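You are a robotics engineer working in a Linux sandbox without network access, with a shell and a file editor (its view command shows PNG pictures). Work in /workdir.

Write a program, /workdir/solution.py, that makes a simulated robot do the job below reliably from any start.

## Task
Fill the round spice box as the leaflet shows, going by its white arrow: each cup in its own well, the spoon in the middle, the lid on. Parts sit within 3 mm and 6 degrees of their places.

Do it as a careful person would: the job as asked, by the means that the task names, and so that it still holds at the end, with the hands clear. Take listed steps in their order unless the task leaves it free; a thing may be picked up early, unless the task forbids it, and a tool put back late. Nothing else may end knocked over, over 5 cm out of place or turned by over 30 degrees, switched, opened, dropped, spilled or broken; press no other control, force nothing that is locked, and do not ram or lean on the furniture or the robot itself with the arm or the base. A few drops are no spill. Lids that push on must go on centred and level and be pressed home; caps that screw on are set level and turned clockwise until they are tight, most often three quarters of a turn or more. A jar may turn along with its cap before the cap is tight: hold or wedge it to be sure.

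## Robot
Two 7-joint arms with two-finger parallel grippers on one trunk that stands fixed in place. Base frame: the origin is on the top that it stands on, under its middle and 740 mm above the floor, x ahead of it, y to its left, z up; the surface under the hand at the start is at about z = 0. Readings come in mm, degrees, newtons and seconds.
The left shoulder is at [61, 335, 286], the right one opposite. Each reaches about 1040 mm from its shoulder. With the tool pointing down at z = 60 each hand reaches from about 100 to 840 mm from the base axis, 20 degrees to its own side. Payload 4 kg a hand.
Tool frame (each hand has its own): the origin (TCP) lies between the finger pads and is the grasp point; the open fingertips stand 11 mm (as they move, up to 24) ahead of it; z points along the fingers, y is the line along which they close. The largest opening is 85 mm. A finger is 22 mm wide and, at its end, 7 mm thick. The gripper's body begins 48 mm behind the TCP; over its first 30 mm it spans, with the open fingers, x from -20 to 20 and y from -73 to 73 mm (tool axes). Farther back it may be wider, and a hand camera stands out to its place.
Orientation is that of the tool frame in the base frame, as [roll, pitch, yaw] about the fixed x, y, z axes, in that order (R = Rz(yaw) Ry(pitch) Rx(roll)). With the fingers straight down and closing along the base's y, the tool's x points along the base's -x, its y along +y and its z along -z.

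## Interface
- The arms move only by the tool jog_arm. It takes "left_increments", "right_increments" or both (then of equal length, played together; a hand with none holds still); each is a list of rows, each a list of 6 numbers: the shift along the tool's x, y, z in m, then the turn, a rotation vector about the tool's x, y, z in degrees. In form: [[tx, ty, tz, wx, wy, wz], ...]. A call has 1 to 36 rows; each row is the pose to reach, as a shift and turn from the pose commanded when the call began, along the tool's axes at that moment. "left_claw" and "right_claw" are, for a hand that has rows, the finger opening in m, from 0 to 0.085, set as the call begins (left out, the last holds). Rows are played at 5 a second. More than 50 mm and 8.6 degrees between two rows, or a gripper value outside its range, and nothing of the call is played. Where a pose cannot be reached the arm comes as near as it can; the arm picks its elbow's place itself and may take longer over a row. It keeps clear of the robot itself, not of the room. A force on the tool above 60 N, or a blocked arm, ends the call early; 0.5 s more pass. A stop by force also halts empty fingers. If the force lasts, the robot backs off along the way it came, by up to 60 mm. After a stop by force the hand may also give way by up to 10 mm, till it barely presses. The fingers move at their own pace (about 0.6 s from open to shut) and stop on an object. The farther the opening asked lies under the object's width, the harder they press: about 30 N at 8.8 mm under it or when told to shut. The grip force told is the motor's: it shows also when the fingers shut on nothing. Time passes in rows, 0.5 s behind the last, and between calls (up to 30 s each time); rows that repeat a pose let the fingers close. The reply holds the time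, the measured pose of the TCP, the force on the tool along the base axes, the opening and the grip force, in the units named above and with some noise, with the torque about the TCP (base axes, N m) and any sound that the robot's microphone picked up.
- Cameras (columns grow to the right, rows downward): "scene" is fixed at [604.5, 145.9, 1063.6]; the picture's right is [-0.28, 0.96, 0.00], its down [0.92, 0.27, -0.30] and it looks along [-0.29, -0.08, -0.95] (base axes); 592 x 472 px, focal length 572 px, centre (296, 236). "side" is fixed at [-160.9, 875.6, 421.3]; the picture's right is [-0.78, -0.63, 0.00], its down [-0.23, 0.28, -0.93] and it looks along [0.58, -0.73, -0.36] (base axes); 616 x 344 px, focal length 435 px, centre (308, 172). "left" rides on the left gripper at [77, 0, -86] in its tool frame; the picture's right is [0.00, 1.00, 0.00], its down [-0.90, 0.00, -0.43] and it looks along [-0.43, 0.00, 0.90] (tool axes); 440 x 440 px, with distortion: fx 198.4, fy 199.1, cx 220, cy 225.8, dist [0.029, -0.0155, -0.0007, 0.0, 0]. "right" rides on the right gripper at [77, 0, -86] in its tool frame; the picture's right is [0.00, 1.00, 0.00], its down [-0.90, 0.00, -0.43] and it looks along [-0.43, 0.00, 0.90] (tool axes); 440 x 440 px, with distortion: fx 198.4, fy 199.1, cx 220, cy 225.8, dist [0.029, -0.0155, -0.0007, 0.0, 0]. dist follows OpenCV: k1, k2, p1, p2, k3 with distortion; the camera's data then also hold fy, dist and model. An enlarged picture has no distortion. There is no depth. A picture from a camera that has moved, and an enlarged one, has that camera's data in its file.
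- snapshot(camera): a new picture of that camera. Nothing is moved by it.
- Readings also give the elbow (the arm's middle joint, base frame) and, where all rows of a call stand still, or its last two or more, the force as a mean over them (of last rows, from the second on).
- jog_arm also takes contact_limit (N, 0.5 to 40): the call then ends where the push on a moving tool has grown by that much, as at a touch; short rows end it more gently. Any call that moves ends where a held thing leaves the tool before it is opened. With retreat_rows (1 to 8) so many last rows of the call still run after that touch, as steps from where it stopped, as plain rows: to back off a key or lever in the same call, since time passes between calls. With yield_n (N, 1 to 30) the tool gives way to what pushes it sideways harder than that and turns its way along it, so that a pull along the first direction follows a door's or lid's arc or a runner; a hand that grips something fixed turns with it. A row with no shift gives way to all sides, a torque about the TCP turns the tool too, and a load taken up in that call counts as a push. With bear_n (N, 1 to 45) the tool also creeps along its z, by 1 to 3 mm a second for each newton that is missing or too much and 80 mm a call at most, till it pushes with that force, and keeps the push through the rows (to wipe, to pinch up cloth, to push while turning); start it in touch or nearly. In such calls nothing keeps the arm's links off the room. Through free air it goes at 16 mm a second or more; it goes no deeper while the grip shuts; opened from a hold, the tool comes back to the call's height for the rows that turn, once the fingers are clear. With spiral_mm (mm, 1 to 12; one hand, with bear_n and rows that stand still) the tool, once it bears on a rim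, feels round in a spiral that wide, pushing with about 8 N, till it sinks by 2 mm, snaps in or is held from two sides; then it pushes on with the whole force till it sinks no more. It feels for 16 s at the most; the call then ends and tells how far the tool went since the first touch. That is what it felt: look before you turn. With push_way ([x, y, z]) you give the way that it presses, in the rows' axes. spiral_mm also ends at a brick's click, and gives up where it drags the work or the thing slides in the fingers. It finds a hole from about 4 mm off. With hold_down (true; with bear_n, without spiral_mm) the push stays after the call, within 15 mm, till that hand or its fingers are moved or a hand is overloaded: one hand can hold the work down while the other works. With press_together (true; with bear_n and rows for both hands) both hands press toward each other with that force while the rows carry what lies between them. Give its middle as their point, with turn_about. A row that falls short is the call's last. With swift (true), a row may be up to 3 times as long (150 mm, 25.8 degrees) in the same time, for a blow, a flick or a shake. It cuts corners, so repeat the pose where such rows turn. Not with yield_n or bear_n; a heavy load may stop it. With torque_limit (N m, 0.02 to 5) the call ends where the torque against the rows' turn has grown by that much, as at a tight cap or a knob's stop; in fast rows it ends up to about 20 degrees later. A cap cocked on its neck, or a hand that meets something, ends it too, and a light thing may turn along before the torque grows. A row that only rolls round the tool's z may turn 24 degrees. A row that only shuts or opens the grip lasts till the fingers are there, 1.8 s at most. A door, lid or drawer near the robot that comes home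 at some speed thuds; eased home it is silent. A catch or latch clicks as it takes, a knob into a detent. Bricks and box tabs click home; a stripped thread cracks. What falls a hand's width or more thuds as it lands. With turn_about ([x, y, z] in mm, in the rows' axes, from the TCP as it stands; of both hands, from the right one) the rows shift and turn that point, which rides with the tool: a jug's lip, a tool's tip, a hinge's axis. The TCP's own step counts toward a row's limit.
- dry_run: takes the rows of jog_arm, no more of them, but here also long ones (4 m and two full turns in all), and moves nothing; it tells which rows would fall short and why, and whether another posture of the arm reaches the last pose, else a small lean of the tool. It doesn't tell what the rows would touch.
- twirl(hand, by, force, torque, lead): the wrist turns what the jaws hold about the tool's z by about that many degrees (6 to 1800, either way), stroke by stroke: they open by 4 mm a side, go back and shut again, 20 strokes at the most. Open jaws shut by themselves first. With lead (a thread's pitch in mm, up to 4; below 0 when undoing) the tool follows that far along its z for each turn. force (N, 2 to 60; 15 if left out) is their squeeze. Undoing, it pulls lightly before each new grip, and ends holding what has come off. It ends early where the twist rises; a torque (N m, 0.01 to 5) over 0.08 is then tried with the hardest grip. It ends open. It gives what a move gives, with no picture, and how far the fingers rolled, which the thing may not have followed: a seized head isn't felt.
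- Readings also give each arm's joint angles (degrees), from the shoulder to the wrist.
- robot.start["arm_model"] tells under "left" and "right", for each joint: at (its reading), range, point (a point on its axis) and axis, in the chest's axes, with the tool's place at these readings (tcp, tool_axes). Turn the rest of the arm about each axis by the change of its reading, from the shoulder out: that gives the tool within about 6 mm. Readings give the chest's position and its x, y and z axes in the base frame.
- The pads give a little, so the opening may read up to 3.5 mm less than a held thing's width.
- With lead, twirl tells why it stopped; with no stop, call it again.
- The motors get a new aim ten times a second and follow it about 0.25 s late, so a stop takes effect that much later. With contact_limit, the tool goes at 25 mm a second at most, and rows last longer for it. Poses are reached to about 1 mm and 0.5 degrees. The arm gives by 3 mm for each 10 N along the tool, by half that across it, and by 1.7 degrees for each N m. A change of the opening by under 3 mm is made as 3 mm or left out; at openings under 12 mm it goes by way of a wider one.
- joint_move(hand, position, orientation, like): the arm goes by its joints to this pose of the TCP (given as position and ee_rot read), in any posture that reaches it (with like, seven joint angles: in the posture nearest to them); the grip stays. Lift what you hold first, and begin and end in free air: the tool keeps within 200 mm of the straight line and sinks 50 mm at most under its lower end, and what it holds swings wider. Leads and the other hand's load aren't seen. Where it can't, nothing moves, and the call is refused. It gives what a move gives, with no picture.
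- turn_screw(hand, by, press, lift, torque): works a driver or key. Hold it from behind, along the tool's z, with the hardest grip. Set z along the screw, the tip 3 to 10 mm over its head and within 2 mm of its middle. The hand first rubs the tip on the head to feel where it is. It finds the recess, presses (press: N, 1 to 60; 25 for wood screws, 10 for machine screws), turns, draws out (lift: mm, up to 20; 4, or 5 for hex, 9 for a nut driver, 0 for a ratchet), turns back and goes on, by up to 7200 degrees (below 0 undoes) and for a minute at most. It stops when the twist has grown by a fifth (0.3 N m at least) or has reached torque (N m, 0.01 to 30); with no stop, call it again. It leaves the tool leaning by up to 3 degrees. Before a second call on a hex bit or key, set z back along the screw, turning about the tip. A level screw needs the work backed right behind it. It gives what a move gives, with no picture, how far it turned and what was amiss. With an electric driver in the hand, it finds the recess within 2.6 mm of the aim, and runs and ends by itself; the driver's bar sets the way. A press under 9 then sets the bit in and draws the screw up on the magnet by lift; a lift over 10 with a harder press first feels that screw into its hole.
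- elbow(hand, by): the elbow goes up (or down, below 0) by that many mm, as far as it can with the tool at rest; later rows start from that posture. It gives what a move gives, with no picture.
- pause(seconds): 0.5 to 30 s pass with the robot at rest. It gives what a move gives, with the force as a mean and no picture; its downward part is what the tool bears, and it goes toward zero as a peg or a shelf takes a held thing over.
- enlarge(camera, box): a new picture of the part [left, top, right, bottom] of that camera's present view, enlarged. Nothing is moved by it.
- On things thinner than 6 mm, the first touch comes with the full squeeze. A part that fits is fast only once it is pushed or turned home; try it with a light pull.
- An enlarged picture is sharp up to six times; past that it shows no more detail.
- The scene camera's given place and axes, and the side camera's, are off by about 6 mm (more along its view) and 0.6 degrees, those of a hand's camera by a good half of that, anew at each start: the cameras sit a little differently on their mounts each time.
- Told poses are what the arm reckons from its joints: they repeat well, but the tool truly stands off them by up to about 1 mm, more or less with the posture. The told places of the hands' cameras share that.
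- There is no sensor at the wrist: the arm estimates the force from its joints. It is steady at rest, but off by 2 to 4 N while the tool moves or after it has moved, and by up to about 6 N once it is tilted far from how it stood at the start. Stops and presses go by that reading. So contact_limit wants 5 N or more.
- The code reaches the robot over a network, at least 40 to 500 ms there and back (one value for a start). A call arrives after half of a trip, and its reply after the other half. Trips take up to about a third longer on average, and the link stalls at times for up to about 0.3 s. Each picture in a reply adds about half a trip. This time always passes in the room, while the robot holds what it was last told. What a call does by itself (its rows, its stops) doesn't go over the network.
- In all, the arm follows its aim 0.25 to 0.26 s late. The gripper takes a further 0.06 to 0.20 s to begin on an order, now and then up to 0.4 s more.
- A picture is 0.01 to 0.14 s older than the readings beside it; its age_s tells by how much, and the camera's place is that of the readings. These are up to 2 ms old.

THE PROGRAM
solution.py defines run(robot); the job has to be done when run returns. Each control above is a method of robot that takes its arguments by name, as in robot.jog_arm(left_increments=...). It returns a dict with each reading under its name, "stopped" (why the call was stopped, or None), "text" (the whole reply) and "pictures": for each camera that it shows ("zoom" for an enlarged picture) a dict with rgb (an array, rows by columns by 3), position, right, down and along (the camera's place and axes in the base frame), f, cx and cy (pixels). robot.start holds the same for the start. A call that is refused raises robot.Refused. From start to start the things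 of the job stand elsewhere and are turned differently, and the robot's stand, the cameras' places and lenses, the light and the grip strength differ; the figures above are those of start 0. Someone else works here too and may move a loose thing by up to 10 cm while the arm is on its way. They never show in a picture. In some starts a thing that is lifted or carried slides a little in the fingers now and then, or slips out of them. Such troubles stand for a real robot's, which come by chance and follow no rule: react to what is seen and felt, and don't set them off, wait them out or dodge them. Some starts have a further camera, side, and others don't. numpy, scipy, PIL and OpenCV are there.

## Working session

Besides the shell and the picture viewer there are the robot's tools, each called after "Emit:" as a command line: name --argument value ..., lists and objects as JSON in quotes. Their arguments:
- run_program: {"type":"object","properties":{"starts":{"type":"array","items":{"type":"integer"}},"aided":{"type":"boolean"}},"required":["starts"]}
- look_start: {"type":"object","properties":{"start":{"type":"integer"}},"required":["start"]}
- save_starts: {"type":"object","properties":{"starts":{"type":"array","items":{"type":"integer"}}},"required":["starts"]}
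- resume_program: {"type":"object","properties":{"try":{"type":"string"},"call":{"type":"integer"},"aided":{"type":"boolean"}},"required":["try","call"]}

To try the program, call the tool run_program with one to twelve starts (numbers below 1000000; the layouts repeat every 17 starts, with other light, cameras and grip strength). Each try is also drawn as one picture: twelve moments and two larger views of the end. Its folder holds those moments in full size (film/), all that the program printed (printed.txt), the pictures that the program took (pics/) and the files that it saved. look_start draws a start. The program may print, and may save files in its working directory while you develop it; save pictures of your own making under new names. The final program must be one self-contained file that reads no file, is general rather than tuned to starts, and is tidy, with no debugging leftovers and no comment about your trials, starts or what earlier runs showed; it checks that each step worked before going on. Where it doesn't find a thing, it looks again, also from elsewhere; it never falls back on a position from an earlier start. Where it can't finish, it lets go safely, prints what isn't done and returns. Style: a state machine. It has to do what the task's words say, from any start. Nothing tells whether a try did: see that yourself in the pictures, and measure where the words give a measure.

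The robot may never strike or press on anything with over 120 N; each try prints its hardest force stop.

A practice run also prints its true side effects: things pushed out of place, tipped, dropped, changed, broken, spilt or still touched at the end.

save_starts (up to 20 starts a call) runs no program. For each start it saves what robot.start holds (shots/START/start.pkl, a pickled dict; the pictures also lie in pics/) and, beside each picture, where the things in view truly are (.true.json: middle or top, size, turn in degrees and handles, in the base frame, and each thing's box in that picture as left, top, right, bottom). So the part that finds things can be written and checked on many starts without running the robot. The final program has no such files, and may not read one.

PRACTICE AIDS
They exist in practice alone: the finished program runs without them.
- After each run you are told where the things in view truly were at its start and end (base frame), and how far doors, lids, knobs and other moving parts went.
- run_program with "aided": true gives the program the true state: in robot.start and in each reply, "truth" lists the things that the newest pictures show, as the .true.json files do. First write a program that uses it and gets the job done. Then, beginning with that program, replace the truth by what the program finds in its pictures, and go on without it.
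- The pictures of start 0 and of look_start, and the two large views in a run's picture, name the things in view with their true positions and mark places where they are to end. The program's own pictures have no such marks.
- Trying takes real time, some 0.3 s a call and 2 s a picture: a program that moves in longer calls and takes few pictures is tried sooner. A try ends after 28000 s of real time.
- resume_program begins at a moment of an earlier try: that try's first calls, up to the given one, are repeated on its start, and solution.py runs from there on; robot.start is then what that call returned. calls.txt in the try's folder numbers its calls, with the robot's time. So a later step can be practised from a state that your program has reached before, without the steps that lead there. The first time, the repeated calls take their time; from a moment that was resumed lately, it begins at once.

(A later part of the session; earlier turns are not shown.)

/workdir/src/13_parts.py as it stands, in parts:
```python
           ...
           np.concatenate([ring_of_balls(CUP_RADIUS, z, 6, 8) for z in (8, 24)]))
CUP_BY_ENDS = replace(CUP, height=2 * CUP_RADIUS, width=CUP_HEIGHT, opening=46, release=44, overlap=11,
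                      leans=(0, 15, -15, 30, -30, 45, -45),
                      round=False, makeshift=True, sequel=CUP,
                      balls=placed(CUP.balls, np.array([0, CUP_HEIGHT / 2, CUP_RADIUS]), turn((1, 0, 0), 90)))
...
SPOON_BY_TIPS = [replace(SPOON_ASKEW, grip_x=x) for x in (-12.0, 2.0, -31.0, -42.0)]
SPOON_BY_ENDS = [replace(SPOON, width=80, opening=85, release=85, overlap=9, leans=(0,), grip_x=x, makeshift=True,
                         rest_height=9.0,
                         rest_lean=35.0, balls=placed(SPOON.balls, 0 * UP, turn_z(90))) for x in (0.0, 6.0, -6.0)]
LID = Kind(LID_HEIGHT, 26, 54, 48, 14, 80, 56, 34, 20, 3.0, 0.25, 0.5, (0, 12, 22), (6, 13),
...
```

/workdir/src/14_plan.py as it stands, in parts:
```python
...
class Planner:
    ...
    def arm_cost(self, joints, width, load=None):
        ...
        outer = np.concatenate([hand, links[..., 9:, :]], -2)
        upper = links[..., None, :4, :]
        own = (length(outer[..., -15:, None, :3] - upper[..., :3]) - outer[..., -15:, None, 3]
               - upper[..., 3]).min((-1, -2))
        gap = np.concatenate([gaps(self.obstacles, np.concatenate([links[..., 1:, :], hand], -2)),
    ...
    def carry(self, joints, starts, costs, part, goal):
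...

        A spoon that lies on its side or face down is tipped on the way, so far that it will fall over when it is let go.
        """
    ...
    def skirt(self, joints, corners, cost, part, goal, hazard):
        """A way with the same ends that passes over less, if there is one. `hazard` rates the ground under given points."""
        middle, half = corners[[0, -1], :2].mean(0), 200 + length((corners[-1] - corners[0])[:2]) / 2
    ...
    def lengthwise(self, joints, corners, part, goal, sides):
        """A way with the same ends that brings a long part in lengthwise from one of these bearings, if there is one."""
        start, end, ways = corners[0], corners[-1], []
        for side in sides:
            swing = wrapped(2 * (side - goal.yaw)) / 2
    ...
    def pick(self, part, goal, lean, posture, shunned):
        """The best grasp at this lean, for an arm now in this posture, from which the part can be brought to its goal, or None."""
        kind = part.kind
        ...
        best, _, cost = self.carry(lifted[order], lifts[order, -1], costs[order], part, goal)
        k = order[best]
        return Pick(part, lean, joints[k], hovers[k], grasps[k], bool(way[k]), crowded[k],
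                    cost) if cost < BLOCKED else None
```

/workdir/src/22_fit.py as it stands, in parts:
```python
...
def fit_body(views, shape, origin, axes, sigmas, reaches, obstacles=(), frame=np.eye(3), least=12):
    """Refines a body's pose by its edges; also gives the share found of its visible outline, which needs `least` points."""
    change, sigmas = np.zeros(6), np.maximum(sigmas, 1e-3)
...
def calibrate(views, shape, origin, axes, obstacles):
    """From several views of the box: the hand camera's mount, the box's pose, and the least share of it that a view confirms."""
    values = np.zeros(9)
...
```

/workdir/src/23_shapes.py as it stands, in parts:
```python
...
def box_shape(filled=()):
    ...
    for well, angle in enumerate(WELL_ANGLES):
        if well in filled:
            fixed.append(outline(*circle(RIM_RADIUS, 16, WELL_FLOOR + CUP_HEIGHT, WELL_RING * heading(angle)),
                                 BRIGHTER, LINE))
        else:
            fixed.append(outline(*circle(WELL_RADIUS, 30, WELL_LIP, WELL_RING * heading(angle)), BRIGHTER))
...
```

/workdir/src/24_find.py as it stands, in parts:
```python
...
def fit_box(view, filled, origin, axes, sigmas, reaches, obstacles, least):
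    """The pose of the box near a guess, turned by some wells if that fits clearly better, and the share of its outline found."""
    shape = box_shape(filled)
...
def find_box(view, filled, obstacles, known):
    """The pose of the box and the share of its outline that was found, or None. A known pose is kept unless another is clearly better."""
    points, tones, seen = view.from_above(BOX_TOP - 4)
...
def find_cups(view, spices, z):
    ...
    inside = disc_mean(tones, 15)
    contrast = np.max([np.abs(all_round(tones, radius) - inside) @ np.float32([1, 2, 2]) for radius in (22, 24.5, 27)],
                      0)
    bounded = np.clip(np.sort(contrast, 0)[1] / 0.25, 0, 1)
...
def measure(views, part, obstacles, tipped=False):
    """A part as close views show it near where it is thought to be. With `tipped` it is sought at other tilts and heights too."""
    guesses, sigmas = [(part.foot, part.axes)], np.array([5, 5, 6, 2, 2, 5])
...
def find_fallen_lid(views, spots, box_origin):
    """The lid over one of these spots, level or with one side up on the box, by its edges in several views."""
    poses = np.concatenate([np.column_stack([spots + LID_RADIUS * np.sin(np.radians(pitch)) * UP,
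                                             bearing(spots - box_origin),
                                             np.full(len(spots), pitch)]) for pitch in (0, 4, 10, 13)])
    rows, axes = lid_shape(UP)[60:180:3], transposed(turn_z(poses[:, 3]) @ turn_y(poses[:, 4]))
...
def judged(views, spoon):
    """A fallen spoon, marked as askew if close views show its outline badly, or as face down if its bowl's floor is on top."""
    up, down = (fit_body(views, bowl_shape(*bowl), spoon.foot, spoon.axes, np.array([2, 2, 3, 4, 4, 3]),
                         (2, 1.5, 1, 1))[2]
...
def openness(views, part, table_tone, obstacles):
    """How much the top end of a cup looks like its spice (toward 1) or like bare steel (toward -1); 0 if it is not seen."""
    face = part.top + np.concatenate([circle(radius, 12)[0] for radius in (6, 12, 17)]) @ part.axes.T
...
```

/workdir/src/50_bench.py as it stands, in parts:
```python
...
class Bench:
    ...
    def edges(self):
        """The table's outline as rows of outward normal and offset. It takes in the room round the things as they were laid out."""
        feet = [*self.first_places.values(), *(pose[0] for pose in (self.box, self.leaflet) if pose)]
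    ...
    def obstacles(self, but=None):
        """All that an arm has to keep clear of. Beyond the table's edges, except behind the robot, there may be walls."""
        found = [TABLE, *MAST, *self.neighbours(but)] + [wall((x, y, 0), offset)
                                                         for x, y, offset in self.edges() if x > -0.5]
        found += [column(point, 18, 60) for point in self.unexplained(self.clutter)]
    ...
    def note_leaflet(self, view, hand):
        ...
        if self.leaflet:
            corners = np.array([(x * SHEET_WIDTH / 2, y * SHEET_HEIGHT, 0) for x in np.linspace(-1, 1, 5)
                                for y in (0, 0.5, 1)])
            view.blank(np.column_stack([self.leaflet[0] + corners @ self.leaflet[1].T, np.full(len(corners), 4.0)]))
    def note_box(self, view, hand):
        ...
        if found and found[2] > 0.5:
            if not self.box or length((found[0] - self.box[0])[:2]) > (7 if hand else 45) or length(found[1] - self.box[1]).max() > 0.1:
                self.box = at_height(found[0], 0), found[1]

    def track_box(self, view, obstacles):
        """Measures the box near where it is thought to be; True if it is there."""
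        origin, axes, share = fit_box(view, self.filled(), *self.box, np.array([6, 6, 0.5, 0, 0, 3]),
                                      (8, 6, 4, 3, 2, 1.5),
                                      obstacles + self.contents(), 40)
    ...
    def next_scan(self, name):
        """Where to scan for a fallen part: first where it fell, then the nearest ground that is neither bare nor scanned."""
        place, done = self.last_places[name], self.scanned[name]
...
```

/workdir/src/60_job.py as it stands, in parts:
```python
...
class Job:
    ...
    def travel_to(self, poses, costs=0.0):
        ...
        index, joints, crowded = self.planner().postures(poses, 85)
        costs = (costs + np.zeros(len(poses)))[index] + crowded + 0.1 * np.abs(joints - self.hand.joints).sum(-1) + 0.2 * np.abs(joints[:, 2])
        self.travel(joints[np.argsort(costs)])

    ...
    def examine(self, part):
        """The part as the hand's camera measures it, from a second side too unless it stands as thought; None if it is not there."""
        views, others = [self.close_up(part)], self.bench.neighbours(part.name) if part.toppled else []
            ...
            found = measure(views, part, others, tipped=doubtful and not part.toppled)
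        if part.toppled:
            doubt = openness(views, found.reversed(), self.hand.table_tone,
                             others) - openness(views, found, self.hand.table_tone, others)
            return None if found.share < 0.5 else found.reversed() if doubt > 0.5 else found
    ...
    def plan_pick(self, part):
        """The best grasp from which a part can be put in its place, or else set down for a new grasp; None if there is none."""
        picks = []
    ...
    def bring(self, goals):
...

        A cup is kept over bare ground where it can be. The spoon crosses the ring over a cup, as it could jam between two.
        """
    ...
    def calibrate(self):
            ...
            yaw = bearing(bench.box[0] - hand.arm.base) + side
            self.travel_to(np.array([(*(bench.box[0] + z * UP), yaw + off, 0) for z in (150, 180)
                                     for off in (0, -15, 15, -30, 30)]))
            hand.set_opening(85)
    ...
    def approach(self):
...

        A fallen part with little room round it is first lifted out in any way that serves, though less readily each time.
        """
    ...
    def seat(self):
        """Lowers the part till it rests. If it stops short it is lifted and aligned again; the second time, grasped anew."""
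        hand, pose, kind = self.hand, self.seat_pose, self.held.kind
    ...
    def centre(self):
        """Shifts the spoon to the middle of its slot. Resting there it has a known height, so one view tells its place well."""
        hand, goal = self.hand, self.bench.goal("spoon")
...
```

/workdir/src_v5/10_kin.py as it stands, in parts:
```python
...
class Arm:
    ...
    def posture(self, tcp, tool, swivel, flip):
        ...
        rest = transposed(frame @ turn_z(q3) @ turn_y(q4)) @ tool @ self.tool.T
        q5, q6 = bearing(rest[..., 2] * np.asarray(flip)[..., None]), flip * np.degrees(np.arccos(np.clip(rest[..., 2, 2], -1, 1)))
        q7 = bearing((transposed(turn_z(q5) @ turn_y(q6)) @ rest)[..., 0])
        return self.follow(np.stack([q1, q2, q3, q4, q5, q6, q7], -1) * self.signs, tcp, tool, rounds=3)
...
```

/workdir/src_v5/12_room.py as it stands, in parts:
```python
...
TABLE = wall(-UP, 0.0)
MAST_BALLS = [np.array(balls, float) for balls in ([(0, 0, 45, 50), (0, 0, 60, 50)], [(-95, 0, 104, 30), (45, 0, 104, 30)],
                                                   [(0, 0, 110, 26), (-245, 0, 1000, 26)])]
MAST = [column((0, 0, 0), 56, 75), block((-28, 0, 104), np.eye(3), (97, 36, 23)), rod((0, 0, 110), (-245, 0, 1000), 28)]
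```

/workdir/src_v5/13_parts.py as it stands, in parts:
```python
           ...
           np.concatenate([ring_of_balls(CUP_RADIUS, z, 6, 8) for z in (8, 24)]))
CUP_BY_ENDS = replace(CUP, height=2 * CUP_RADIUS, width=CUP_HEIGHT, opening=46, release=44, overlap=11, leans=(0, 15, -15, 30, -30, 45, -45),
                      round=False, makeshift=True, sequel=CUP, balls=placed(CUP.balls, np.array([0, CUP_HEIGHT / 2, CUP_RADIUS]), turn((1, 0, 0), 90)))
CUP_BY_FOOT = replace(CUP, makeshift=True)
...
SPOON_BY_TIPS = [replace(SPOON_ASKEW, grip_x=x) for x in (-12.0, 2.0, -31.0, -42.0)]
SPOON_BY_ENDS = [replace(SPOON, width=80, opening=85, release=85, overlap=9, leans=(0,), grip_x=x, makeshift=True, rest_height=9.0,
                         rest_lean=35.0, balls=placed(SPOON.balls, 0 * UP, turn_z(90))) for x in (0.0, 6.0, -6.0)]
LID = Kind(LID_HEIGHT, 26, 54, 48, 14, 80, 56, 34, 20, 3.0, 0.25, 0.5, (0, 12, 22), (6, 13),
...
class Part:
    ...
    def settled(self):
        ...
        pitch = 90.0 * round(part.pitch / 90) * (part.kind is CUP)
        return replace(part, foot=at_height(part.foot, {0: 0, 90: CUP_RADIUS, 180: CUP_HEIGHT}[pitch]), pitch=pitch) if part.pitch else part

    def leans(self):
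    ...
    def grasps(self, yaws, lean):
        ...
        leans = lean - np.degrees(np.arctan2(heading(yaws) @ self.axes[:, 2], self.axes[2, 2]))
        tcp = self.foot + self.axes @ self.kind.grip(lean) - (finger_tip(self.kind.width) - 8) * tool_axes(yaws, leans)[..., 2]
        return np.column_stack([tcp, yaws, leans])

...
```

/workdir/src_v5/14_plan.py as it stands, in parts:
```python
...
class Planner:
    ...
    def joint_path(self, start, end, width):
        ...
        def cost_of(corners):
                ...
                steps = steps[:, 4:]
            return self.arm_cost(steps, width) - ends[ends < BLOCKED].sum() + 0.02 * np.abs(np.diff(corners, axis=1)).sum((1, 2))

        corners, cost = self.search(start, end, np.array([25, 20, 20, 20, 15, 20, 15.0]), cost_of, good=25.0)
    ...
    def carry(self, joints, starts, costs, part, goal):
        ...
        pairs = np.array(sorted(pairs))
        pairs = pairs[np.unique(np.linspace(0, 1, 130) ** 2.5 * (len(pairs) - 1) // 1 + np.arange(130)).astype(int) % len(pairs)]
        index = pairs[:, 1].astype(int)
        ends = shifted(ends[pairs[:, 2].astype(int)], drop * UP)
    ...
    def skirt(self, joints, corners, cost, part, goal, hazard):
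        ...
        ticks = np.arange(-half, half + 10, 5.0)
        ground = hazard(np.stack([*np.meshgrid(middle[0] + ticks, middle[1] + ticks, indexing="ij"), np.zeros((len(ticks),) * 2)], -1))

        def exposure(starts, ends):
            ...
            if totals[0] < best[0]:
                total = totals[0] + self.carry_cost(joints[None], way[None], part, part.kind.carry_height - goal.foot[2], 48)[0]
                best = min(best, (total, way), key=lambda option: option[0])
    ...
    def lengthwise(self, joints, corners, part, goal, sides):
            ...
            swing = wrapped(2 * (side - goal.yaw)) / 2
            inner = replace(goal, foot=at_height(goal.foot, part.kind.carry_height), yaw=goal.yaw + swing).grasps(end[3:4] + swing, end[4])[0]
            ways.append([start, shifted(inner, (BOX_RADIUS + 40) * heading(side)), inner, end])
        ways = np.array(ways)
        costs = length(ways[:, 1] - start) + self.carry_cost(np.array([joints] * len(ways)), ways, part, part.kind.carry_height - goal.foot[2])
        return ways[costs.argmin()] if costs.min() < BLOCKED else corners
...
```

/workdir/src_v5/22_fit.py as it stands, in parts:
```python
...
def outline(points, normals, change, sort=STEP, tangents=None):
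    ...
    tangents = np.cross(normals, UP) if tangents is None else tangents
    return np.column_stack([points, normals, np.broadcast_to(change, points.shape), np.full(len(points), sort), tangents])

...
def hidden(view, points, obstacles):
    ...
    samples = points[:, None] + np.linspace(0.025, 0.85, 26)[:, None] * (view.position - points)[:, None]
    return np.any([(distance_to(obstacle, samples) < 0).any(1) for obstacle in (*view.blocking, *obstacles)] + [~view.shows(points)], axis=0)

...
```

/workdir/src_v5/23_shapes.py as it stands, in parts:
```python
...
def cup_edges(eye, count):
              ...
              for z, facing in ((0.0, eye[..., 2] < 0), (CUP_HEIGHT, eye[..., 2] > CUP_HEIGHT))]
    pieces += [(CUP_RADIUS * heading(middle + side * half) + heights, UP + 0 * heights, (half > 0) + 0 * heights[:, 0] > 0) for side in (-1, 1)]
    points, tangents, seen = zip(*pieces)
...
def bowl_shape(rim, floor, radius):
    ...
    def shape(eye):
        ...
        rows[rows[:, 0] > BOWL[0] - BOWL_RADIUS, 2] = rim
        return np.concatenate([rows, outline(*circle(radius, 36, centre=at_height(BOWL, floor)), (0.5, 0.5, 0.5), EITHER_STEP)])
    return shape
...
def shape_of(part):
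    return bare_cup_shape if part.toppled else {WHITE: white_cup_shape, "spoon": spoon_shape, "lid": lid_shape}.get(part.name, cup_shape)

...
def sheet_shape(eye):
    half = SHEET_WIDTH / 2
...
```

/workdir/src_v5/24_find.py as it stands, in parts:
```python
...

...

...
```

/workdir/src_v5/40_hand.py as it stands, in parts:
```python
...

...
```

```bash
cd /workdir; cp src_v5/*.py src/; cat > /tmp/tidy.py <<'EOF'
exec(open('/workdir/dev/ed.py').read())
sub('10', '''        q5, q6 = bearing(rest[..., 2] * np.asarray(flip)[..., None]), flip * np.degrees(np.arccos(np.clip(rest[..., 2, 2], -1, 1)))
''', '''        q5 = bearing(rest[..., 2] * np.asarray(flip)[..., None])
        q6 = flip * np.degrees(np.arccos(np.clip(rest[..., 2, 2], -1, 1)))
''')
sub('12', '''MAST_BALLS = [np.array(balls, float) for balls in ([(0, 0, 45, 50), (0, 0, 60, 50)], [(-95, 0, 104, 30), (45, 0, 104, 30)],
                                                   [(0, 0, 110, 26), (-245, 0, 1000, 26)])]''',
'''MAST_BALLS = [np.array([(0, 0, 45, 50), (0, 0, 60, 50)], float),
              np.array([(-95, 0, 104, 30), (45, 0, 104, 30)], float),
              np.array([(0, 0, 110, 26), (-245, 0, 1000, 26)], float)]''')
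sub('13', '''CUP_BY_ENDS = replace(CUP, height=2 * CUP_RADIUS, width=CUP_HEIGHT, opening=46, release=44, overlap=11, leans=(0, 15, -15, 30, -30, 45, -45),
                      round=False, makeshift=True, sequel=CUP, balls=''', '''CUP_BY_ENDS = replace(CUP, height=2 * CUP_RADIUS, width=CUP_HEIGHT, opening=46, release=44, overlap=11,
                      leans=(0, 15, -15, 30, -30, 45, -45), round=False, makeshift=True, sequel=CUP,
                      balls=''')
sub('13', '''grip_x=x, makeshift=True, rest_height=9.0,
                         rest_lean=35.0, balls=placed(SPOON.balls, 0 * UP, turn_z(90))) for x in (0.0, 6.0, -6.0)]''', '''grip_x=x, makeshift=True,
                         rest_height=9.0, rest_lean=35.0, balls=placed(SPOON.balls, 0 * UP, turn_z(90)))
                 for x in (0.0, 6.0, -6.0)]''')
sub('13', '''        return replace(part, foot=at_height(part.foot, {0: 0, 90: CUP_RADIUS, 180: CUP_HEIGHT}[pitch]), pitch=pitch) if part.pitch else part
''', '''        foot = at_height(part.foot, {0: 0, 90: CUP_RADIUS, 180: CUP_HEIGHT}[pitch])
        return replace(part, foot=foot, pitch=pitch) if part.pitch else part
''')
sub('13', '''        tcp = self.foot + self.axes @ self.kind.grip(lean) - (finger_tip(self.kind.width) - 8) * tool_axes(yaws, leans)[..., 2]
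''', '''        pads = self.foot + self.axes @ self.kind.grip(lean)
        tcp = pads - (finger_tip(self.kind.width) - 8) * tool_axes(yaws, leans)[..., 2]
''')
sub('14', '''        upper = links[..., None, :4, :]
        own = (length(outer[..., -15:, None, :3] - upper[..., :3]) - outer[..., -15:, None, 3] - upper[..., 3]).min((-1, -2))
''', '''        upper, far = links[..., None, :4, :], outer[..., -15:, None, :]
        own = (length(far[..., :3] - upper[..., :3]) - far[..., 3] - upper[..., 3]).min((-1, -2))
''')
sub('14', '''            return self.arm_cost(steps, width) - ends[ends < BLOCKED].sum() + 0.02 * np.abs(np.diff(corners, axis=1)).sum((1, 2))
''', '''            travel = np.abs(np.diff(corners, axis=1)).sum((1, 2))
            return self.arm_cost(steps, width) - ends[ends < BLOCKED].sum() + 0.02 * travel
''')
sub('14', '''        pairs = pairs[np.unique(np.linspace(0, 1, 130) ** 2.5 * (len(pairs) - 1) // 1 + np.arange(130)).astype(int) % len(pairs)]
''', '''        ranks = np.linspace(0, 1, 130) ** 2.5 * (len(pairs) - 1) // 1 + np.arange(130)
        pairs = pairs[np.unique(ranks).astype(int) % len(pairs)]
''')
sub('14', "A spoon that lies on its side or face down is tipped on the way, so far that it will fall over when it is let go.", "A spoon that lies on its side or face down is tipped on the way, so far that it falls over when it is let go.")
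sub('14', '''"""A way with the same ends that passes over less, if there is one. `hazard` rates the ground under given points."""''', '''"""A way with the same ends that passes over less, if any. `hazard` rates the ground under given points."""''')
sub('14', '''        ground = hazard(np.stack([*np.meshgrid(middle[0] + ticks, middle[1] + ticks, indexing="ij"), np.zeros((len(ticks),) * 2)], -1))
''', '''        x, y = np.meshgrid(middle[0] + ticks, middle[1] + ticks, indexing="ij")
        ground, drop = hazard(np.stack([x, y, np.zeros_like(x)], -1)), part.kind.carry_height - goal.foot[2]
''')
sub('14', "self.carry_cost(joints[None], way[None], part, part.kind.carry_height - goal.foot[2], 48)[0]", "self.carry_cost(joints[None], way[None], part, drop, 48)[0]")
sub('14', '''"""A way with the same ends that brings a long part in lengthwise from one of these bearings, if there is one."""''', '''"""A way with the same ends that brings a long part in lengthwise from one of these bearings, if any."""''')
sub('14', '''        start, end, ways = corners[0], corners[-1], []
''', '''        start, end, drop, ways = corners[0], corners[-1], part.kind.carry_height - goal.foot[2], []
''')
sub('14', '''            inner = replace(goal, foot=at_height(goal.foot, part.kind.carry_height), yaw=goal.yaw + swing).grasps(end[3:4] + swing, end[4])[0]
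''', '''            above = replace(goal, foot=goal.foot + drop * UP, yaw=goal.yaw + swing)
            inner = above.grasps(end[3:4] + swing, end[4])[0]
''')
sub('14', "ways, part, part.kind.carry_height - goal.foot[2])", "ways, part, drop)")
sub('14', '''"""The best grasp at this lean, for an arm now in this posture, from which the part can be brought to its goal, or None."""''', '''"""For an arm in this posture, the best grasp at this lean from which the part gets to its goal, or None."""''')
sub('14', '''        k = order[best]
        return Pick(part, lean, joints[k], hovers[k], grasps[k], bool(way[k]), crowded[k], cost) if cost < BLOCKED else None''', '''        if cost >= BLOCKED:
            return None
        k = order[best]
        return Pick(part, lean, joints[k], hovers[k], grasps[k], bool(way[k]), crowded[k], cost)''')
sub('22', '''    return np.column_stack([points, normals, np.broadcast_to(change, points.shape), np.full(len(points), sort), tangents])''', '''    changes, sorts = np.broadcast_to(change, points.shape), np.full(len(points), sort)
    return np.column_stack([points, normals, changes, sorts, tangents])''')
sub('22', '''    return np.any([(distance_to(obstacle, samples) < 0).any(1) for obstacle in (*view.blocking, *obstacles)] + [~view.shows(points)], axis=0)''', '''    behind = [(distance_to(obstacle, samples) < 0).any(1) for obstacle in (*view.blocking, *obstacles)]
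    return np.any(behind + [~view.shows(points)], axis=0)''')
sub('22', '''"""Refines a body's pose by its edges; also gives the share found of its visible outline, which needs `least` points."""''', '''"""Refines a body's pose by its edges, and gives the share found of its outline if `least` points are in view."""''')
sub('22', '''"""From several views of the box: the hand camera's mount, the box's pose, and the least share of it that a view confirms."""''', '''"""From several views of the box: the camera's mount, the box's pose, and the least share that a view confirms."""''')
sub('23', '''        if well in filled:
            fixed.append(outline(*circle(RIM_RADIUS, 16, WELL_FLOOR + CUP_HEIGHT, WELL_RING * heading(angle)), BRIGHTER, LINE))
        else:
            fixed.append(outline(*circle(WELL_RADIUS, 30, WELL_LIP, WELL_RING * heading(angle)), BRIGHTER))''', '''        centre = WELL_RING * heading(angle)
        if well in filled:
            fixed.append(outline(*circle(RIM_RADIUS, 16, WELL_FLOOR + CUP_HEIGHT, centre), BRIGHTER, LINE))
        else:
            fixed.append(outline(*circle(WELL_RADIUS, 30, WELL_LIP, centre), BRIGHTER))''')
sub('23', '''    pieces += [(CUP_RADIUS * heading(middle + side * half) + heights, UP + 0 * heights, (half > 0) + 0 * heights[:, 0] > 0) for side in (-1, 1)]''', '''    outside = (half > 0) & np.ones(len(heights), bool)
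    pieces += [(CUP_RADIUS * heading(middle + side * half) + heights, UP + 0 * heights, outside) for side in (-1, 1)]''')
sub('23', '''        return np.concatenate([rows, outline(*circle(radius, 36, centre=at_height(BOWL, floor)), (0.5, 0.5, 0.5), EITHER_STEP)])''', '''        inner = outline(*circle(radius, 36, centre=at_height(BOWL, floor)), (0.5, 0.5, 0.5), EITHER_STEP)
        return np.concatenate([rows, inner])''')
sub('23', '''    return bare_cup_shape if part.toppled else {WHITE: white_cup_shape, "spoon": spoon_shape, "lid": lid_shape}.get(part.name, cup_shape)''', '''    if part.toppled:
        return bare_cup_shape
    return {WHITE: white_cup_shape, "spoon": spoon_shape, "lid": lid_shape}.get(part.name, cup_shape)''')
sub('23', '''    rows = outline(*polygon([(-half, 0), (half, 0), (half, SHEET_HEIGHT), (-half, SHEET_HEIGHT)], 8, 0.0, inset=6), (-1, 0, 0))''', '''    corners = [(-half, 0), (half, 0), (half, SHEET_HEIGHT), (-half, SHEET_HEIGHT)]
    rows = outline(*polygon(corners, 8, 0.0, inset=6), (-1, 0, 0))''')
sub('24', '''        x, y = np.meshgrid(np.arange(low[0], high[0] + 2 * cell, cell), np.arange(low[1], high[1] + 2 * cell, cell), indexing="ij")''', '''        x, y = np.meshgrid(*(np.arange(start, end + 2 * cell, cell) for start, end in zip(low, high)), indexing="ij")''')
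sub('24', '''"""The pose of the box near a guess, turned by some wells if that fits clearly better, and the share of its outline found."""''', '''"""The box's pose near a guess, turned by some wells if that fits clearly better, and the share of it found."""''')
sub('24', '''"""The pose of the box and the share of its outline that was found, or None. A known pose is kept unless another is clearly better."""''', '''"""The box's pose and the share of it found, or None. A known pose is kept unless another is clearly better."""''')
sub('24', '''        white = likeness(view.colours(spots, view.tones), (0.55, 0.17, 0.1), (0.45, 0.12, 0.15)).mean(-1) * view.shows(spots, 15).all(-1)
        if white.max() > 0.3:
            guesses.append((at_height(centre, 0), turn_z(yaws[ndimage.gaussian_filter1d(white.max(0), 2, mode="wrap").argmax()])))''', '''        white = likeness(view.colours(spots, view.tones), (0.55, 0.17, 0.1), (0.45, 0.12, 0.15)).mean(-1)
        white *= view.shows(spots, 15).all(-1)
        if white.max() > 0.3:
            yaw = yaws[ndimage.gaussian_filter1d(white.max(0), 2, mode="wrap").argmax()]
            guesses.append((at_height(centre, 0), turn_z(yaw)))''')
sub('24', '''    contrast = np.max([np.abs(all_round(tones, radius) - inside) @ np.float32([1, 2, 2]) for radius in (22, 24.5, 27)], 0)''', '''    contrast = np.max([np.abs(all_round(tones, radius) - inside) @ np.float32([1, 2, 2])
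                       for radius in (22, 24.5, 27)], 0)''')
sub('24', '''        tan = likeness(view.colours(bowl + lanes @ transposed(turn_z(yaws))[:, None], view.tones), HANDLE, (0.45, 0.12, 0.15)).mean(-1)''', '''        spots = bowl + lanes @ transposed(turn_z(yaws))[:, None]
        tan = likeness(view.colours(spots, view.tones), HANDLE, (0.45, 0.12, 0.15)).mean(-1)''')
sub('24', '''"""A part as close views show it near where it is thought to be. With `tipped` it is sought at other tilts and heights too."""''', '''"""A part as close views show it near where it is thought to be; with `tipped`, at other tilts and heights too."""''')
sub('24', '''    foot, axes, share = fit_body(views, shape_of(part), *max(fits, key=lambda fit: fit[2])[:2], sigmas, (4, 3, 2, 1.5, 1), obstacles)''', '''    foot, axes, _ = max(fits, key=lambda fit: fit[2])
    foot, axes, share = fit_body(views, shape_of(part), foot, axes, sigmas, (4, 3, 2, 1.5, 1), obstacles)''')
sub('24', '''        return fit_body([view], shape_of(part), foot, axes, np.array([3, 0.7, 4, 1, 6, 1]), (6, 4, 3, 2, 1.5, 1), frame=frame)
''', '''        sigmas = np.array([3, 0.7, 4, 1, 6, 1])
        return fit_body([view], shape_of(part), foot, axes, sigmas, (6, 4, 3, 2, 1.5, 1), frame=frame)
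''')
sub('24', '''    slides = [(shift, 0, 0, 0, tip, 0) for shift in (0, 5, -5) for tip in (0, 7, -7) if shift or tip] + [(0, 0, -4, 0, 0, 0)]
    for slide in np.array(slides, float) if''', '''    slides = [(shift, 0, 0, 0, tip, 0) for shift in (0, 5, -5) for tip in (0, 7, -7) if shift or tip]
    for slide in np.array(slides + [(0, 0, -4, 0, 0, 0)], float) if''')
sub('24', '''        slopes = blur * np.stack(np.gradient(cv2.GaussianBlur(np.log(view.image.mean(-1) + 12), (0, 0), blur))[::-1], -1)
''', '''        light = cv2.GaussianBlur(np.log(view.image.mean(-1) + 12), (0, 0), blur)
        slopes = blur * np.stack(np.gradient(light)[::-1], -1)
''')
sub('24', '''            self.maps.append(cv2.GaussianBlur(cv2.dilate(clarity, np.ones((int(4 * blur) | 1,) * 2, np.uint8)), (0, 0), 1.3 * blur))''', '''            clarity = cv2.dilate(clarity, np.ones((int(4 * blur) | 1,) * 2, np.uint8))
            self.maps.append(cv2.GaussianBlur(clarity, (0, 0), 1.3 * blur))''')
sub('24', '''        offsets = (heading(angles) * np.array([17, 21, 25, 29])[:, None])[..., :2] / self.view.grain(middles)[:, None, None, None]
''', '''        rings = (heading(angles) * np.array([17, 21, 25, 29])[:, None])[..., :2]
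        offsets = rings / self.view.grain(middles)[:, None, None, None]
''')
sub('24', '''        scores[np.ix_(np.abs(np.array(tilts)[..., 2] @ tilts[tilt][:, 2]) > 0.85, length(middles - middles[index]) < 14)] = 0
''', '''        alike = np.abs(np.array(tilts)[..., 2] @ tilts[tilt][:, 2]) > 0.85
        scores[np.ix_(alike, length(middles - middles[index]) < 14)] = 0
''')
sub('24', '''    poses = np.concatenate([np.column_stack([spots + LID_RADIUS * np.sin(np.radians(pitch)) * UP, bearing(spots - box_origin),
                                             np.full(len(spots), pitch)]) for pitch in (0, 4, 10, 13)])''', '''    poses = np.concatenate([np.column_stack([spots + LID_RADIUS * np.sin(np.radians(pitch)) * UP,
                                             bearing(spots - box_origin), np.full(len(spots), pitch)])
                            for pitch in (0, 4, 10, 13)])''')
sub('24', '''    scores = sum(EdgeMap(view, spots.mean(0)).along(poses[:, None, :3] + rows[:, :3] @ axes, rows[:, 10:] @ axes).mean(1) for view in views)''', '''    points, tangents = poses[:, None, :3] + rows[:, :3] @ axes, rows[:, 10:] @ axes
    scores = sum(EdgeMap(view, spots.mean(0)).along(points, tangents).mean(1) for view in views)''')
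sub('24', '''"""A fallen spoon, marked as askew if close views show its outline badly, or as face down if its bowl's floor is on top."""
    up, down = (fit_body(views, bowl_shape(*bowl), spoon.foot, spoon.axes, np.array([2, 2, 3, 4, 4, 3]), (2, 1.5, 1, 1))[2]''', '''"""A fallen spoon, marked as askew if its outline shows badly, or as face down if its bowl's floor is on top."""
    sigmas = np.array([2, 2, 3, 4, 4, 3])
    up, down = (fit_body(views, bowl_shape(*bowl), spoon.foot, spoon.axes, sigmas, (2, 1.5, 1, 1))[2]''')
sub('24', '''"""How much the top end of a cup looks like its spice (toward 1) or like bare steel (toward -1); 0 if it is not seen."""''', '''"""How much a cup's top end looks like its spice (toward 1) or like bare steel (toward -1); 0 if it is unseen."""''')
sub('40', '''        return Survey(picture, hand.camera.mount if hand else np.zeros(6), hand.gripper() if hand else (), bodies + MAST_BALLS)''', '''        mount, blocking = (hand.camera.mount, hand.gripper()) if hand else (np.zeros(6), ())
        return Survey(picture, mount, blocking, bodies + MAST_BALLS)''')
sub('40', '''        return hand + [links[i:i + 2] for i in range(len(links) - 1)] + [np.array([(*self.arm.base[:2], z, 46) for z in (46, 230)])]''', '''        pillar = np.array([(*self.arm.base[:2], z, 46) for z in (46, 230)])
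        return hand + [links[i:i + 2] for i in range(len(links) - 1)] + [pillar]''')
sub('40', '''        return View(self.rig.call("enlarge", camera=self.name, box=window)["pictures"]["zoom"], self.camera.mount, self.gripper())''', '''        picture = self.rig.call("enlarge", camera=self.name, box=window)["pictures"]["zoom"]
        return View(picture, self.camera.mount, self.gripper())''')
sub('50', '''        return Part(name, CUP, origin + WELL_RING * heading(yaw + WELL_ANGLES[self.wells.index(name)]) + WELL_FLOOR * UP)''', '''        well = WELL_RING * heading(yaw + WELL_ANGLES[self.wells.index(name)])
        return Part(name, CUP, origin + well + WELL_FLOOR * UP)''')
sub('50', '''"""The table's outline as rows of outward normal and offset. It takes in the room round the things as they were laid out."""''', '''"""The table's outline, with room round the things as they were laid out: rows of outward normal and offset."""''')
sub('50', '''        for foot, radius in [(part.foot, 150 if part.kind is LID else 70) for part in self.loose.values()] + ([(self.box[0], 160)] if self.box else []):
''', '''        things = [(part.foot, 150 if part.kind is LID else 70) for part in self.loose.values()]
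        for foot, radius in things + ([(self.box[0], 160)] if self.box else []):
''')
sub('50', '''"""All that an arm has to keep clear of. Beyond the table's edges, except behind the robot, there may be walls."""
        found = [TABLE, *MAST, *self.neighbours(but)] + [wall((x, y, 0), offset) for x, y, offset in self.edges() if x > -0.5]
''', '''"""All that an arm has to keep clear of. Walls may stand at the table's edges, except behind the robot."""
        found = [TABLE, *MAST, *self.neighbours(but)]
        found += [wall((x, y, 0), offset) for x, y, offset in self.edges() if x > -0.5]
''')
sub('50', '''            return found + [block(origin + SHEET_HEIGHT / 2 * axes[:, 1], axes, (SHEET_WIDTH / 2 + 8, SHEET_HEIGHT / 2 + 5, 12))]''', '''            half_size = (SHEET_WIDTH / 2 + 8, SHEET_HEIGHT / 2 + 5, 12)
            return found + [block(origin + SHEET_HEIGHT / 2 * axes[:, 1], axes, half_size)]''')
sub('50', '''            corners = np.array([(x * SHEET_WIDTH / 2, y * SHEET_HEIGHT, 0) for x in np.linspace(-1, 1, 5) for y in (0, 0.5, 1)])''', '''            corners = np.array([(x * SHEET_WIDTH / 2, y * SHEET_HEIGHT, 0)
                                for x in np.linspace(-1, 1, 5) for y in (0, 0.5, 1)])''')
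sub('50', '''            if not self.box or length((found[0] - self.box[0])[:2]) > (7 if hand else 45) or length(found[1] - self.box[1]).max() > 0.1:
                self.box = at_height(found[0], 0), found[1]''', '''            origin, axes, doubt = at_height(found[0], 0), found[1], 7 if hand else 45
            if not self.box or length(origin - self.box[0]) > doubt or length(axes - self.box[1]).max() > 0.1:
                self.box = origin, axes''')
sub('50', '''        origin, axes, share = fit_box(view, self.filled(), *self.box, np.array([6, 6, 0.5, 0, 0, 3]), (8, 6, 4, 3, 2, 1.5),
                                      obstacles + self.contents(), 40)''', '''        origin, axes, share = fit_box(view, self.filled(), *self.box, np.array([6, 6, 0.5, 0, 0, 3]),
                                      (8, 6, 4, 3, 2, 1.5), obstacles + self.contents(), 40)''')
sub('50', '''        if not self.on_table(part.foot) or (part.name == WHITE and any(length(part.foot - foot) < 44 for foot in others)):
            return 0.0
''', '''        taken = part.name == WHITE and any(length(part.foot - foot) < 44 for foot in others)
        if taken or not self.on_table(part.foot):
            return 0.0
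''')
sub('50', '''        return 0.65 ** (bool(in_box) + sum(name == part.name and length(foot - part.foot) < 25 for name, foot in self.mirages))''', '''        mistakes = sum(name == part.name and length(foot - part.foot) < 25 for name, foot in self.mirages)
        return 0.65 ** (bool(in_box) + mistakes)''')
sub('50', '''            options = sorted(((score * self.credit(part), part) for score, part in found if part.name == name), key=lambda o: -o[0])
            options, known = [part for score, part in options if score > LIKELY], self.loose.get(name)
''', '''            rated = [(score * self.credit(part), part) for score, part in found if part.name == name]
            options = [part for score, part in sorted(rated, key=lambda option: -option[0]) if score > LIKELY]
            known = self.loose.get(name)
''')
sub('50', '''            if near or (options and (not known or (view.covers(known.foot) and not (known.share and name in self.scanned)))):
''', '''            gone = not known or (view.covers(known.foot) and not (known.share and name in self.scanned))
            if near or (options and gone):
''')
sub('50', '''        return self.contents() + [obstacle for other, part in self.loose.items() if other != name for obstacle in part.obstacles()]''', '''        others = [part for other, part in self.loose.items() if other != name]
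        return self.contents() + [obstacle for part in others for obstacle in part.obstacles()]''')
sub('50', '''        hemmed = (room(self.obstacles()[1:], 70) < 28) | (room(self.obstacles()[1:], 170) < 75) | ~self.on_table(points, 60)''', '''        standing = self.obstacles()[1:]
        hemmed = (room(standing, 70) < 28) | (room(standing, 170) < 75) | ~self.on_table(points, 60)''')
sub('50', '''        return self.on_table(self.cells, 30) & np.all([distance_to(obstacle, self.cells + 40 * UP) > 15 for obstacle in solid], 0)''', '''        free = np.all([distance_to(obstacle, self.cells + 40 * UP) > 15 for obstacle in solid], 0)
        return free & self.on_table(self.cells, 30)''')
sub('50', '''"""Where to scan for a fallen part: first where it fell, then the nearest ground that is neither bare nor scanned."""''', '''"""Where to scan for a fallen part: first where it fell, then on near ground that is not bare or scanned."""''')
sub('50', '''            cells = self.cells[self.open_cells() & ~self.bare & (length(self.cells[:, None] - done).min(1) > SCAN_RADIUS - 25)]''', '''            unscanned = length(self.cells[:, None] - done).min(1) > SCAN_RADIUS - 25
            cells = self.cells[self.open_cells() & ~self.bare & unscanned]''')
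sub('60', '''        costs = (costs + np.zeros(len(poses)))[index] + crowded + 0.1 * np.abs(joints - self.hand.joints).sum(-1) + 0.2 * np.abs(joints[:, 2])
        self.travel(joints[np.argsort(costs)])''', '''        effort = 0.1 * np.abs(joints - self.hand.joints).sum(-1) + 0.2 * np.abs(joints[:, 2])
        self.travel(joints[np.argsort(np.broadcast_to(costs, len(poses))[index] + crowded + effort)])''')
sub('60', '''"""The part as the hand's camera measures it, from a second side too unless it stands as thought; None if it is not there."""''', '''"""The part as the hand's camera measures it, from a second side too if in doubt; None if it is not there."""''')
sub('60', '''            doubt = openness(views, found.reversed(), self.hand.table_tone, others) - openness(views, found, self.hand.table_tone, others)
            return None if found.share < 0.5 else found.reversed() if doubt > 0.5 else found
''', '''            top, foot = (openness(views, way, self.hand.table_tone, others) for way in (found, found.reversed()))
            return None if found.share < 0.5 else found.reversed() if foot - top > 0.5 else found
''')
sub('60', '''        if found.share > found.kind.least_share and (part.kind is not CUP or spice_of(views[0], found, self.hand.table_tone) == part.name):
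            return found
        return None
''', '''        mistaken = part.kind is CUP and spice_of(views[0], found, self.hand.table_tone) != part.name
        return found if found.share > found.kind.least_share and not mistaken else None
''')
sub('60', '''"""The best grasp from which a part can be put in its place, or else set down for a new grasp; None if there is none."""''', '''"""The best grasp from which a part can be put in its place, or else set down for a new grasp, or None."""''')
sub('60', "A cup is kept over bare ground where it can be. The spoon crosses the ring over a cup, as it could jam between two.", "A cup keeps over bare ground where it can. The spoon crosses the ring over a cup, as it could jam between two.")
sub('60', '''            worth = view.shows(places, 30) * (toward[:, 2] > 0.45 * length(toward)) * np.minimum(1, 1.5 / np.abs(view.grain(places))) ** 2
''', '''            sharpness = np.minimum(1, 1.5 / np.abs(view.grain(places))) ** 2
            worth = view.shows(places, 30) * (toward[:, 2] > 0.45 * length(toward)) * sharpness
''')
sub('60', '''            self.travel_to(np.array([(*(bench.box[0] + z * UP), yaw + off, 0) for z in (150, 180) for off in (0, -15, 15, -30, 30)]))''', '''            self.travel_to(np.array([(*(bench.box[0] + z * UP), yaw + off, 0)
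                                     for z in (150, 180) for off in (0, -15, 15, -30, 30)]))''')
sub('60', "A fallen part with little room round it is first lifted out in any way that serves, though less readily each time.", "A fallen part with little room is first lifted out in any way that serves, though less readily each time.")
sub('60', '''"""Lowers the part till it rests. If it stops short it is lifted and aligned again; the second time, grasped anew."""''', '''"""Lowers the part till it rests. If it stops short it is aligned again or, the second time, grasped anew."""''')
sub('60', '''"""Shifts the spoon to the middle of its slot. Resting there it has a known height, so one view tells its place well."""''', '''"""Shifts the spoon to the middle of its slot. Its height is known there, so one view tells its place well."""''')
sub('60', '''        bench.track_box(self.hand.close_up(self.hand.position, 400), [] if name == "lid" else bench.loose[name].obstacles())''', '''        shadow = [] if name == "lid" else bench.loose[name].obstacles()
        bench.track_box(self.hand.close_up(self.hand.position, 400), shadow)''')
sub('60', '''        turned = [replace(place, yaw=place.yaw + swing) for place in places for swing in (0, 50, -50, 100, -100) if sequel]''', '''        swings = (0, 50, -50, 100, -100) if sequel else ()
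        turned = [replace(place, yaw=place.yaw + swing) for place in places for swing in swings]''')
sub('24', '''        tilts = [np.eye(3)] + [turn(heading(yaw), tilt) for tilt in part.kind.tilts for yaw in np.arange(0.0, 360.0, 45.0)]''', '''        tilts = [np.eye(3)] + [turn(heading(yaw), tilt) for tilt in part.kind.tilts for yaw in range(0, 360, 45)]''')
EOF
python /tmp/tidy.py && cp -r src /tmp/src_hand && python dev/wrap.py; diff -U0 -r /tmp/src_hand src | grep -E '^\+' | cut -c2- | grep -v '^++'; echo; awk 'length>120{print FILENAME":"FNR": "$0}' src/*.py; grep -n "self.box = " src/*.py; grep -n "bench.box = " src/*.py
```

```text
                     + [(0, side * (half + 22 + k * (36 - half)), tip - 47 - k * (39 + tip), 16)
                        for k in (0.3, 0.65, 1)])
SPOON_TO_TURN = replace(SPOON, release=56, carry_height=95, leans=(62, 52), makeshift=True, rest_height=30.0,
                        rest_lean=-50.0)
            return [column(self.foot, LID_RADIUS + 2, self.foot[2] + LID_SKIRT),
                    column(self.foot, KNOB_RADIUS + 2, top)]
        return [block(at_height(self.foot, 0), turn_z(self.yaw), (42, 8, top)),
                column(self.foot + self.axes @ BOWL, BOWL_RADIUS + 1, top)]
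            way = np.column_stack([nodes[path],
                                   corners[0, 2:] + np.outer(gone / gone[-1], (corners[-1] - corners[0])[2:])])
    ridge = 3 * (ndimage.gaussian_filter1d(signal, 1.5, mode="nearest")
                 - ndimage.gaussian_filter1d(signal, 4.0, mode="nearest"))
    fits = [fit_body([view], shape, origin, axes, np.array([20, 20, 10, 1, 1, 6]), (14, 10, 7, 5, 3, 2), obstacles)
            for view in views]
    shares = [fit_body([view], shape, *pose(values), np.array([1, 1, 1, 0, 0, 1]), (1.5,), obstacles)[2]
              for view in views]
    return np.concatenate([outline(points, normals, BRIGHTER),
                           outline(*circle(CUP_RADIUS, 48, CUP_HEIGHT), (0.5, 0.5, 0.5), EITHER_STEP)])
                           outline(*circle(109.6, 60, 36.3), (-1.2, 2.4, -0.9)),
                           knob[knob[:, 3:6] @ heading(bearing(eye)) < 0.1]])
    return np.array([cv2.warpAffine(values, np.float32([[1, 0, y], [0, 1, x]]), values.shape[1::-1])
                     for x, y, _ in shifts])
        results.append((1.2 * np.sqrt(value * max(handle.max(), 0)),
                        Part("spoon", SPOON, bowl - turn_z(yaw) @ BOWL, yaw)))
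            foot, axes, share = fit_body([view], shape_of(part), part.foot, turn_z(part.yaw),
                                         np.array([6, 6, 2, 0, 0, 6]), (6, 4, 3, 2))
        guesses = [(part.top + rise * ray - part.kind.height * (tilt @ part.axes)[:, 2], tilt @ part.axes)
                   for tilt in tilts for rise in (-12, 0, 14)]
    fits = [fit_body(views, shape_of(part), *guess, sigmas, (9, 6, 4, 3, 2)[not tipped:], obstacles)
            for guess in guesses]
        return np.mean([view.colours(points, np.float32(likeness(tones_of(view.image) - table_tone, tone, spread)))
                        for view in views], 0)
             if (view.position - part.top) @ part.axes[:, 2] > 0.2 * length(view.position - part.top)
             and not hidden(view, face, obstacles).all()]
    paper = np.array([(x, y, 0) for x in (-200, -97, 50, 192) for y in (10, 30, 112)]
                     + [(-200, 150, 0), (-105, 235, 0), (0, 235, 0)])
    origin, axes, share = fit_body([view], panel_shape, origin, axes, np.array([20, 20, 8, 0, 0, 0]),
                                   (20, 12, 8, 5, 3, 2), frame=axes)

src/50_bench.py:13:        self.box = self.leaflet = None            # each an origin and axes
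src/50_bench.py:113:                self.box = origin, axes
src/50_bench.py:120:            self.box = at_height(origin, 0), axes
src/60_job.py:256:        hand.calibrated, bench.box = True, (origin, axes)
```

```bash
cd /workdir; cat src/*.py > solution.py; python -c "import solution" && echo ok; rm -rf __pycache__; wc solution.py
```

```text
ok
  2354  14671 122489 solution.py
```

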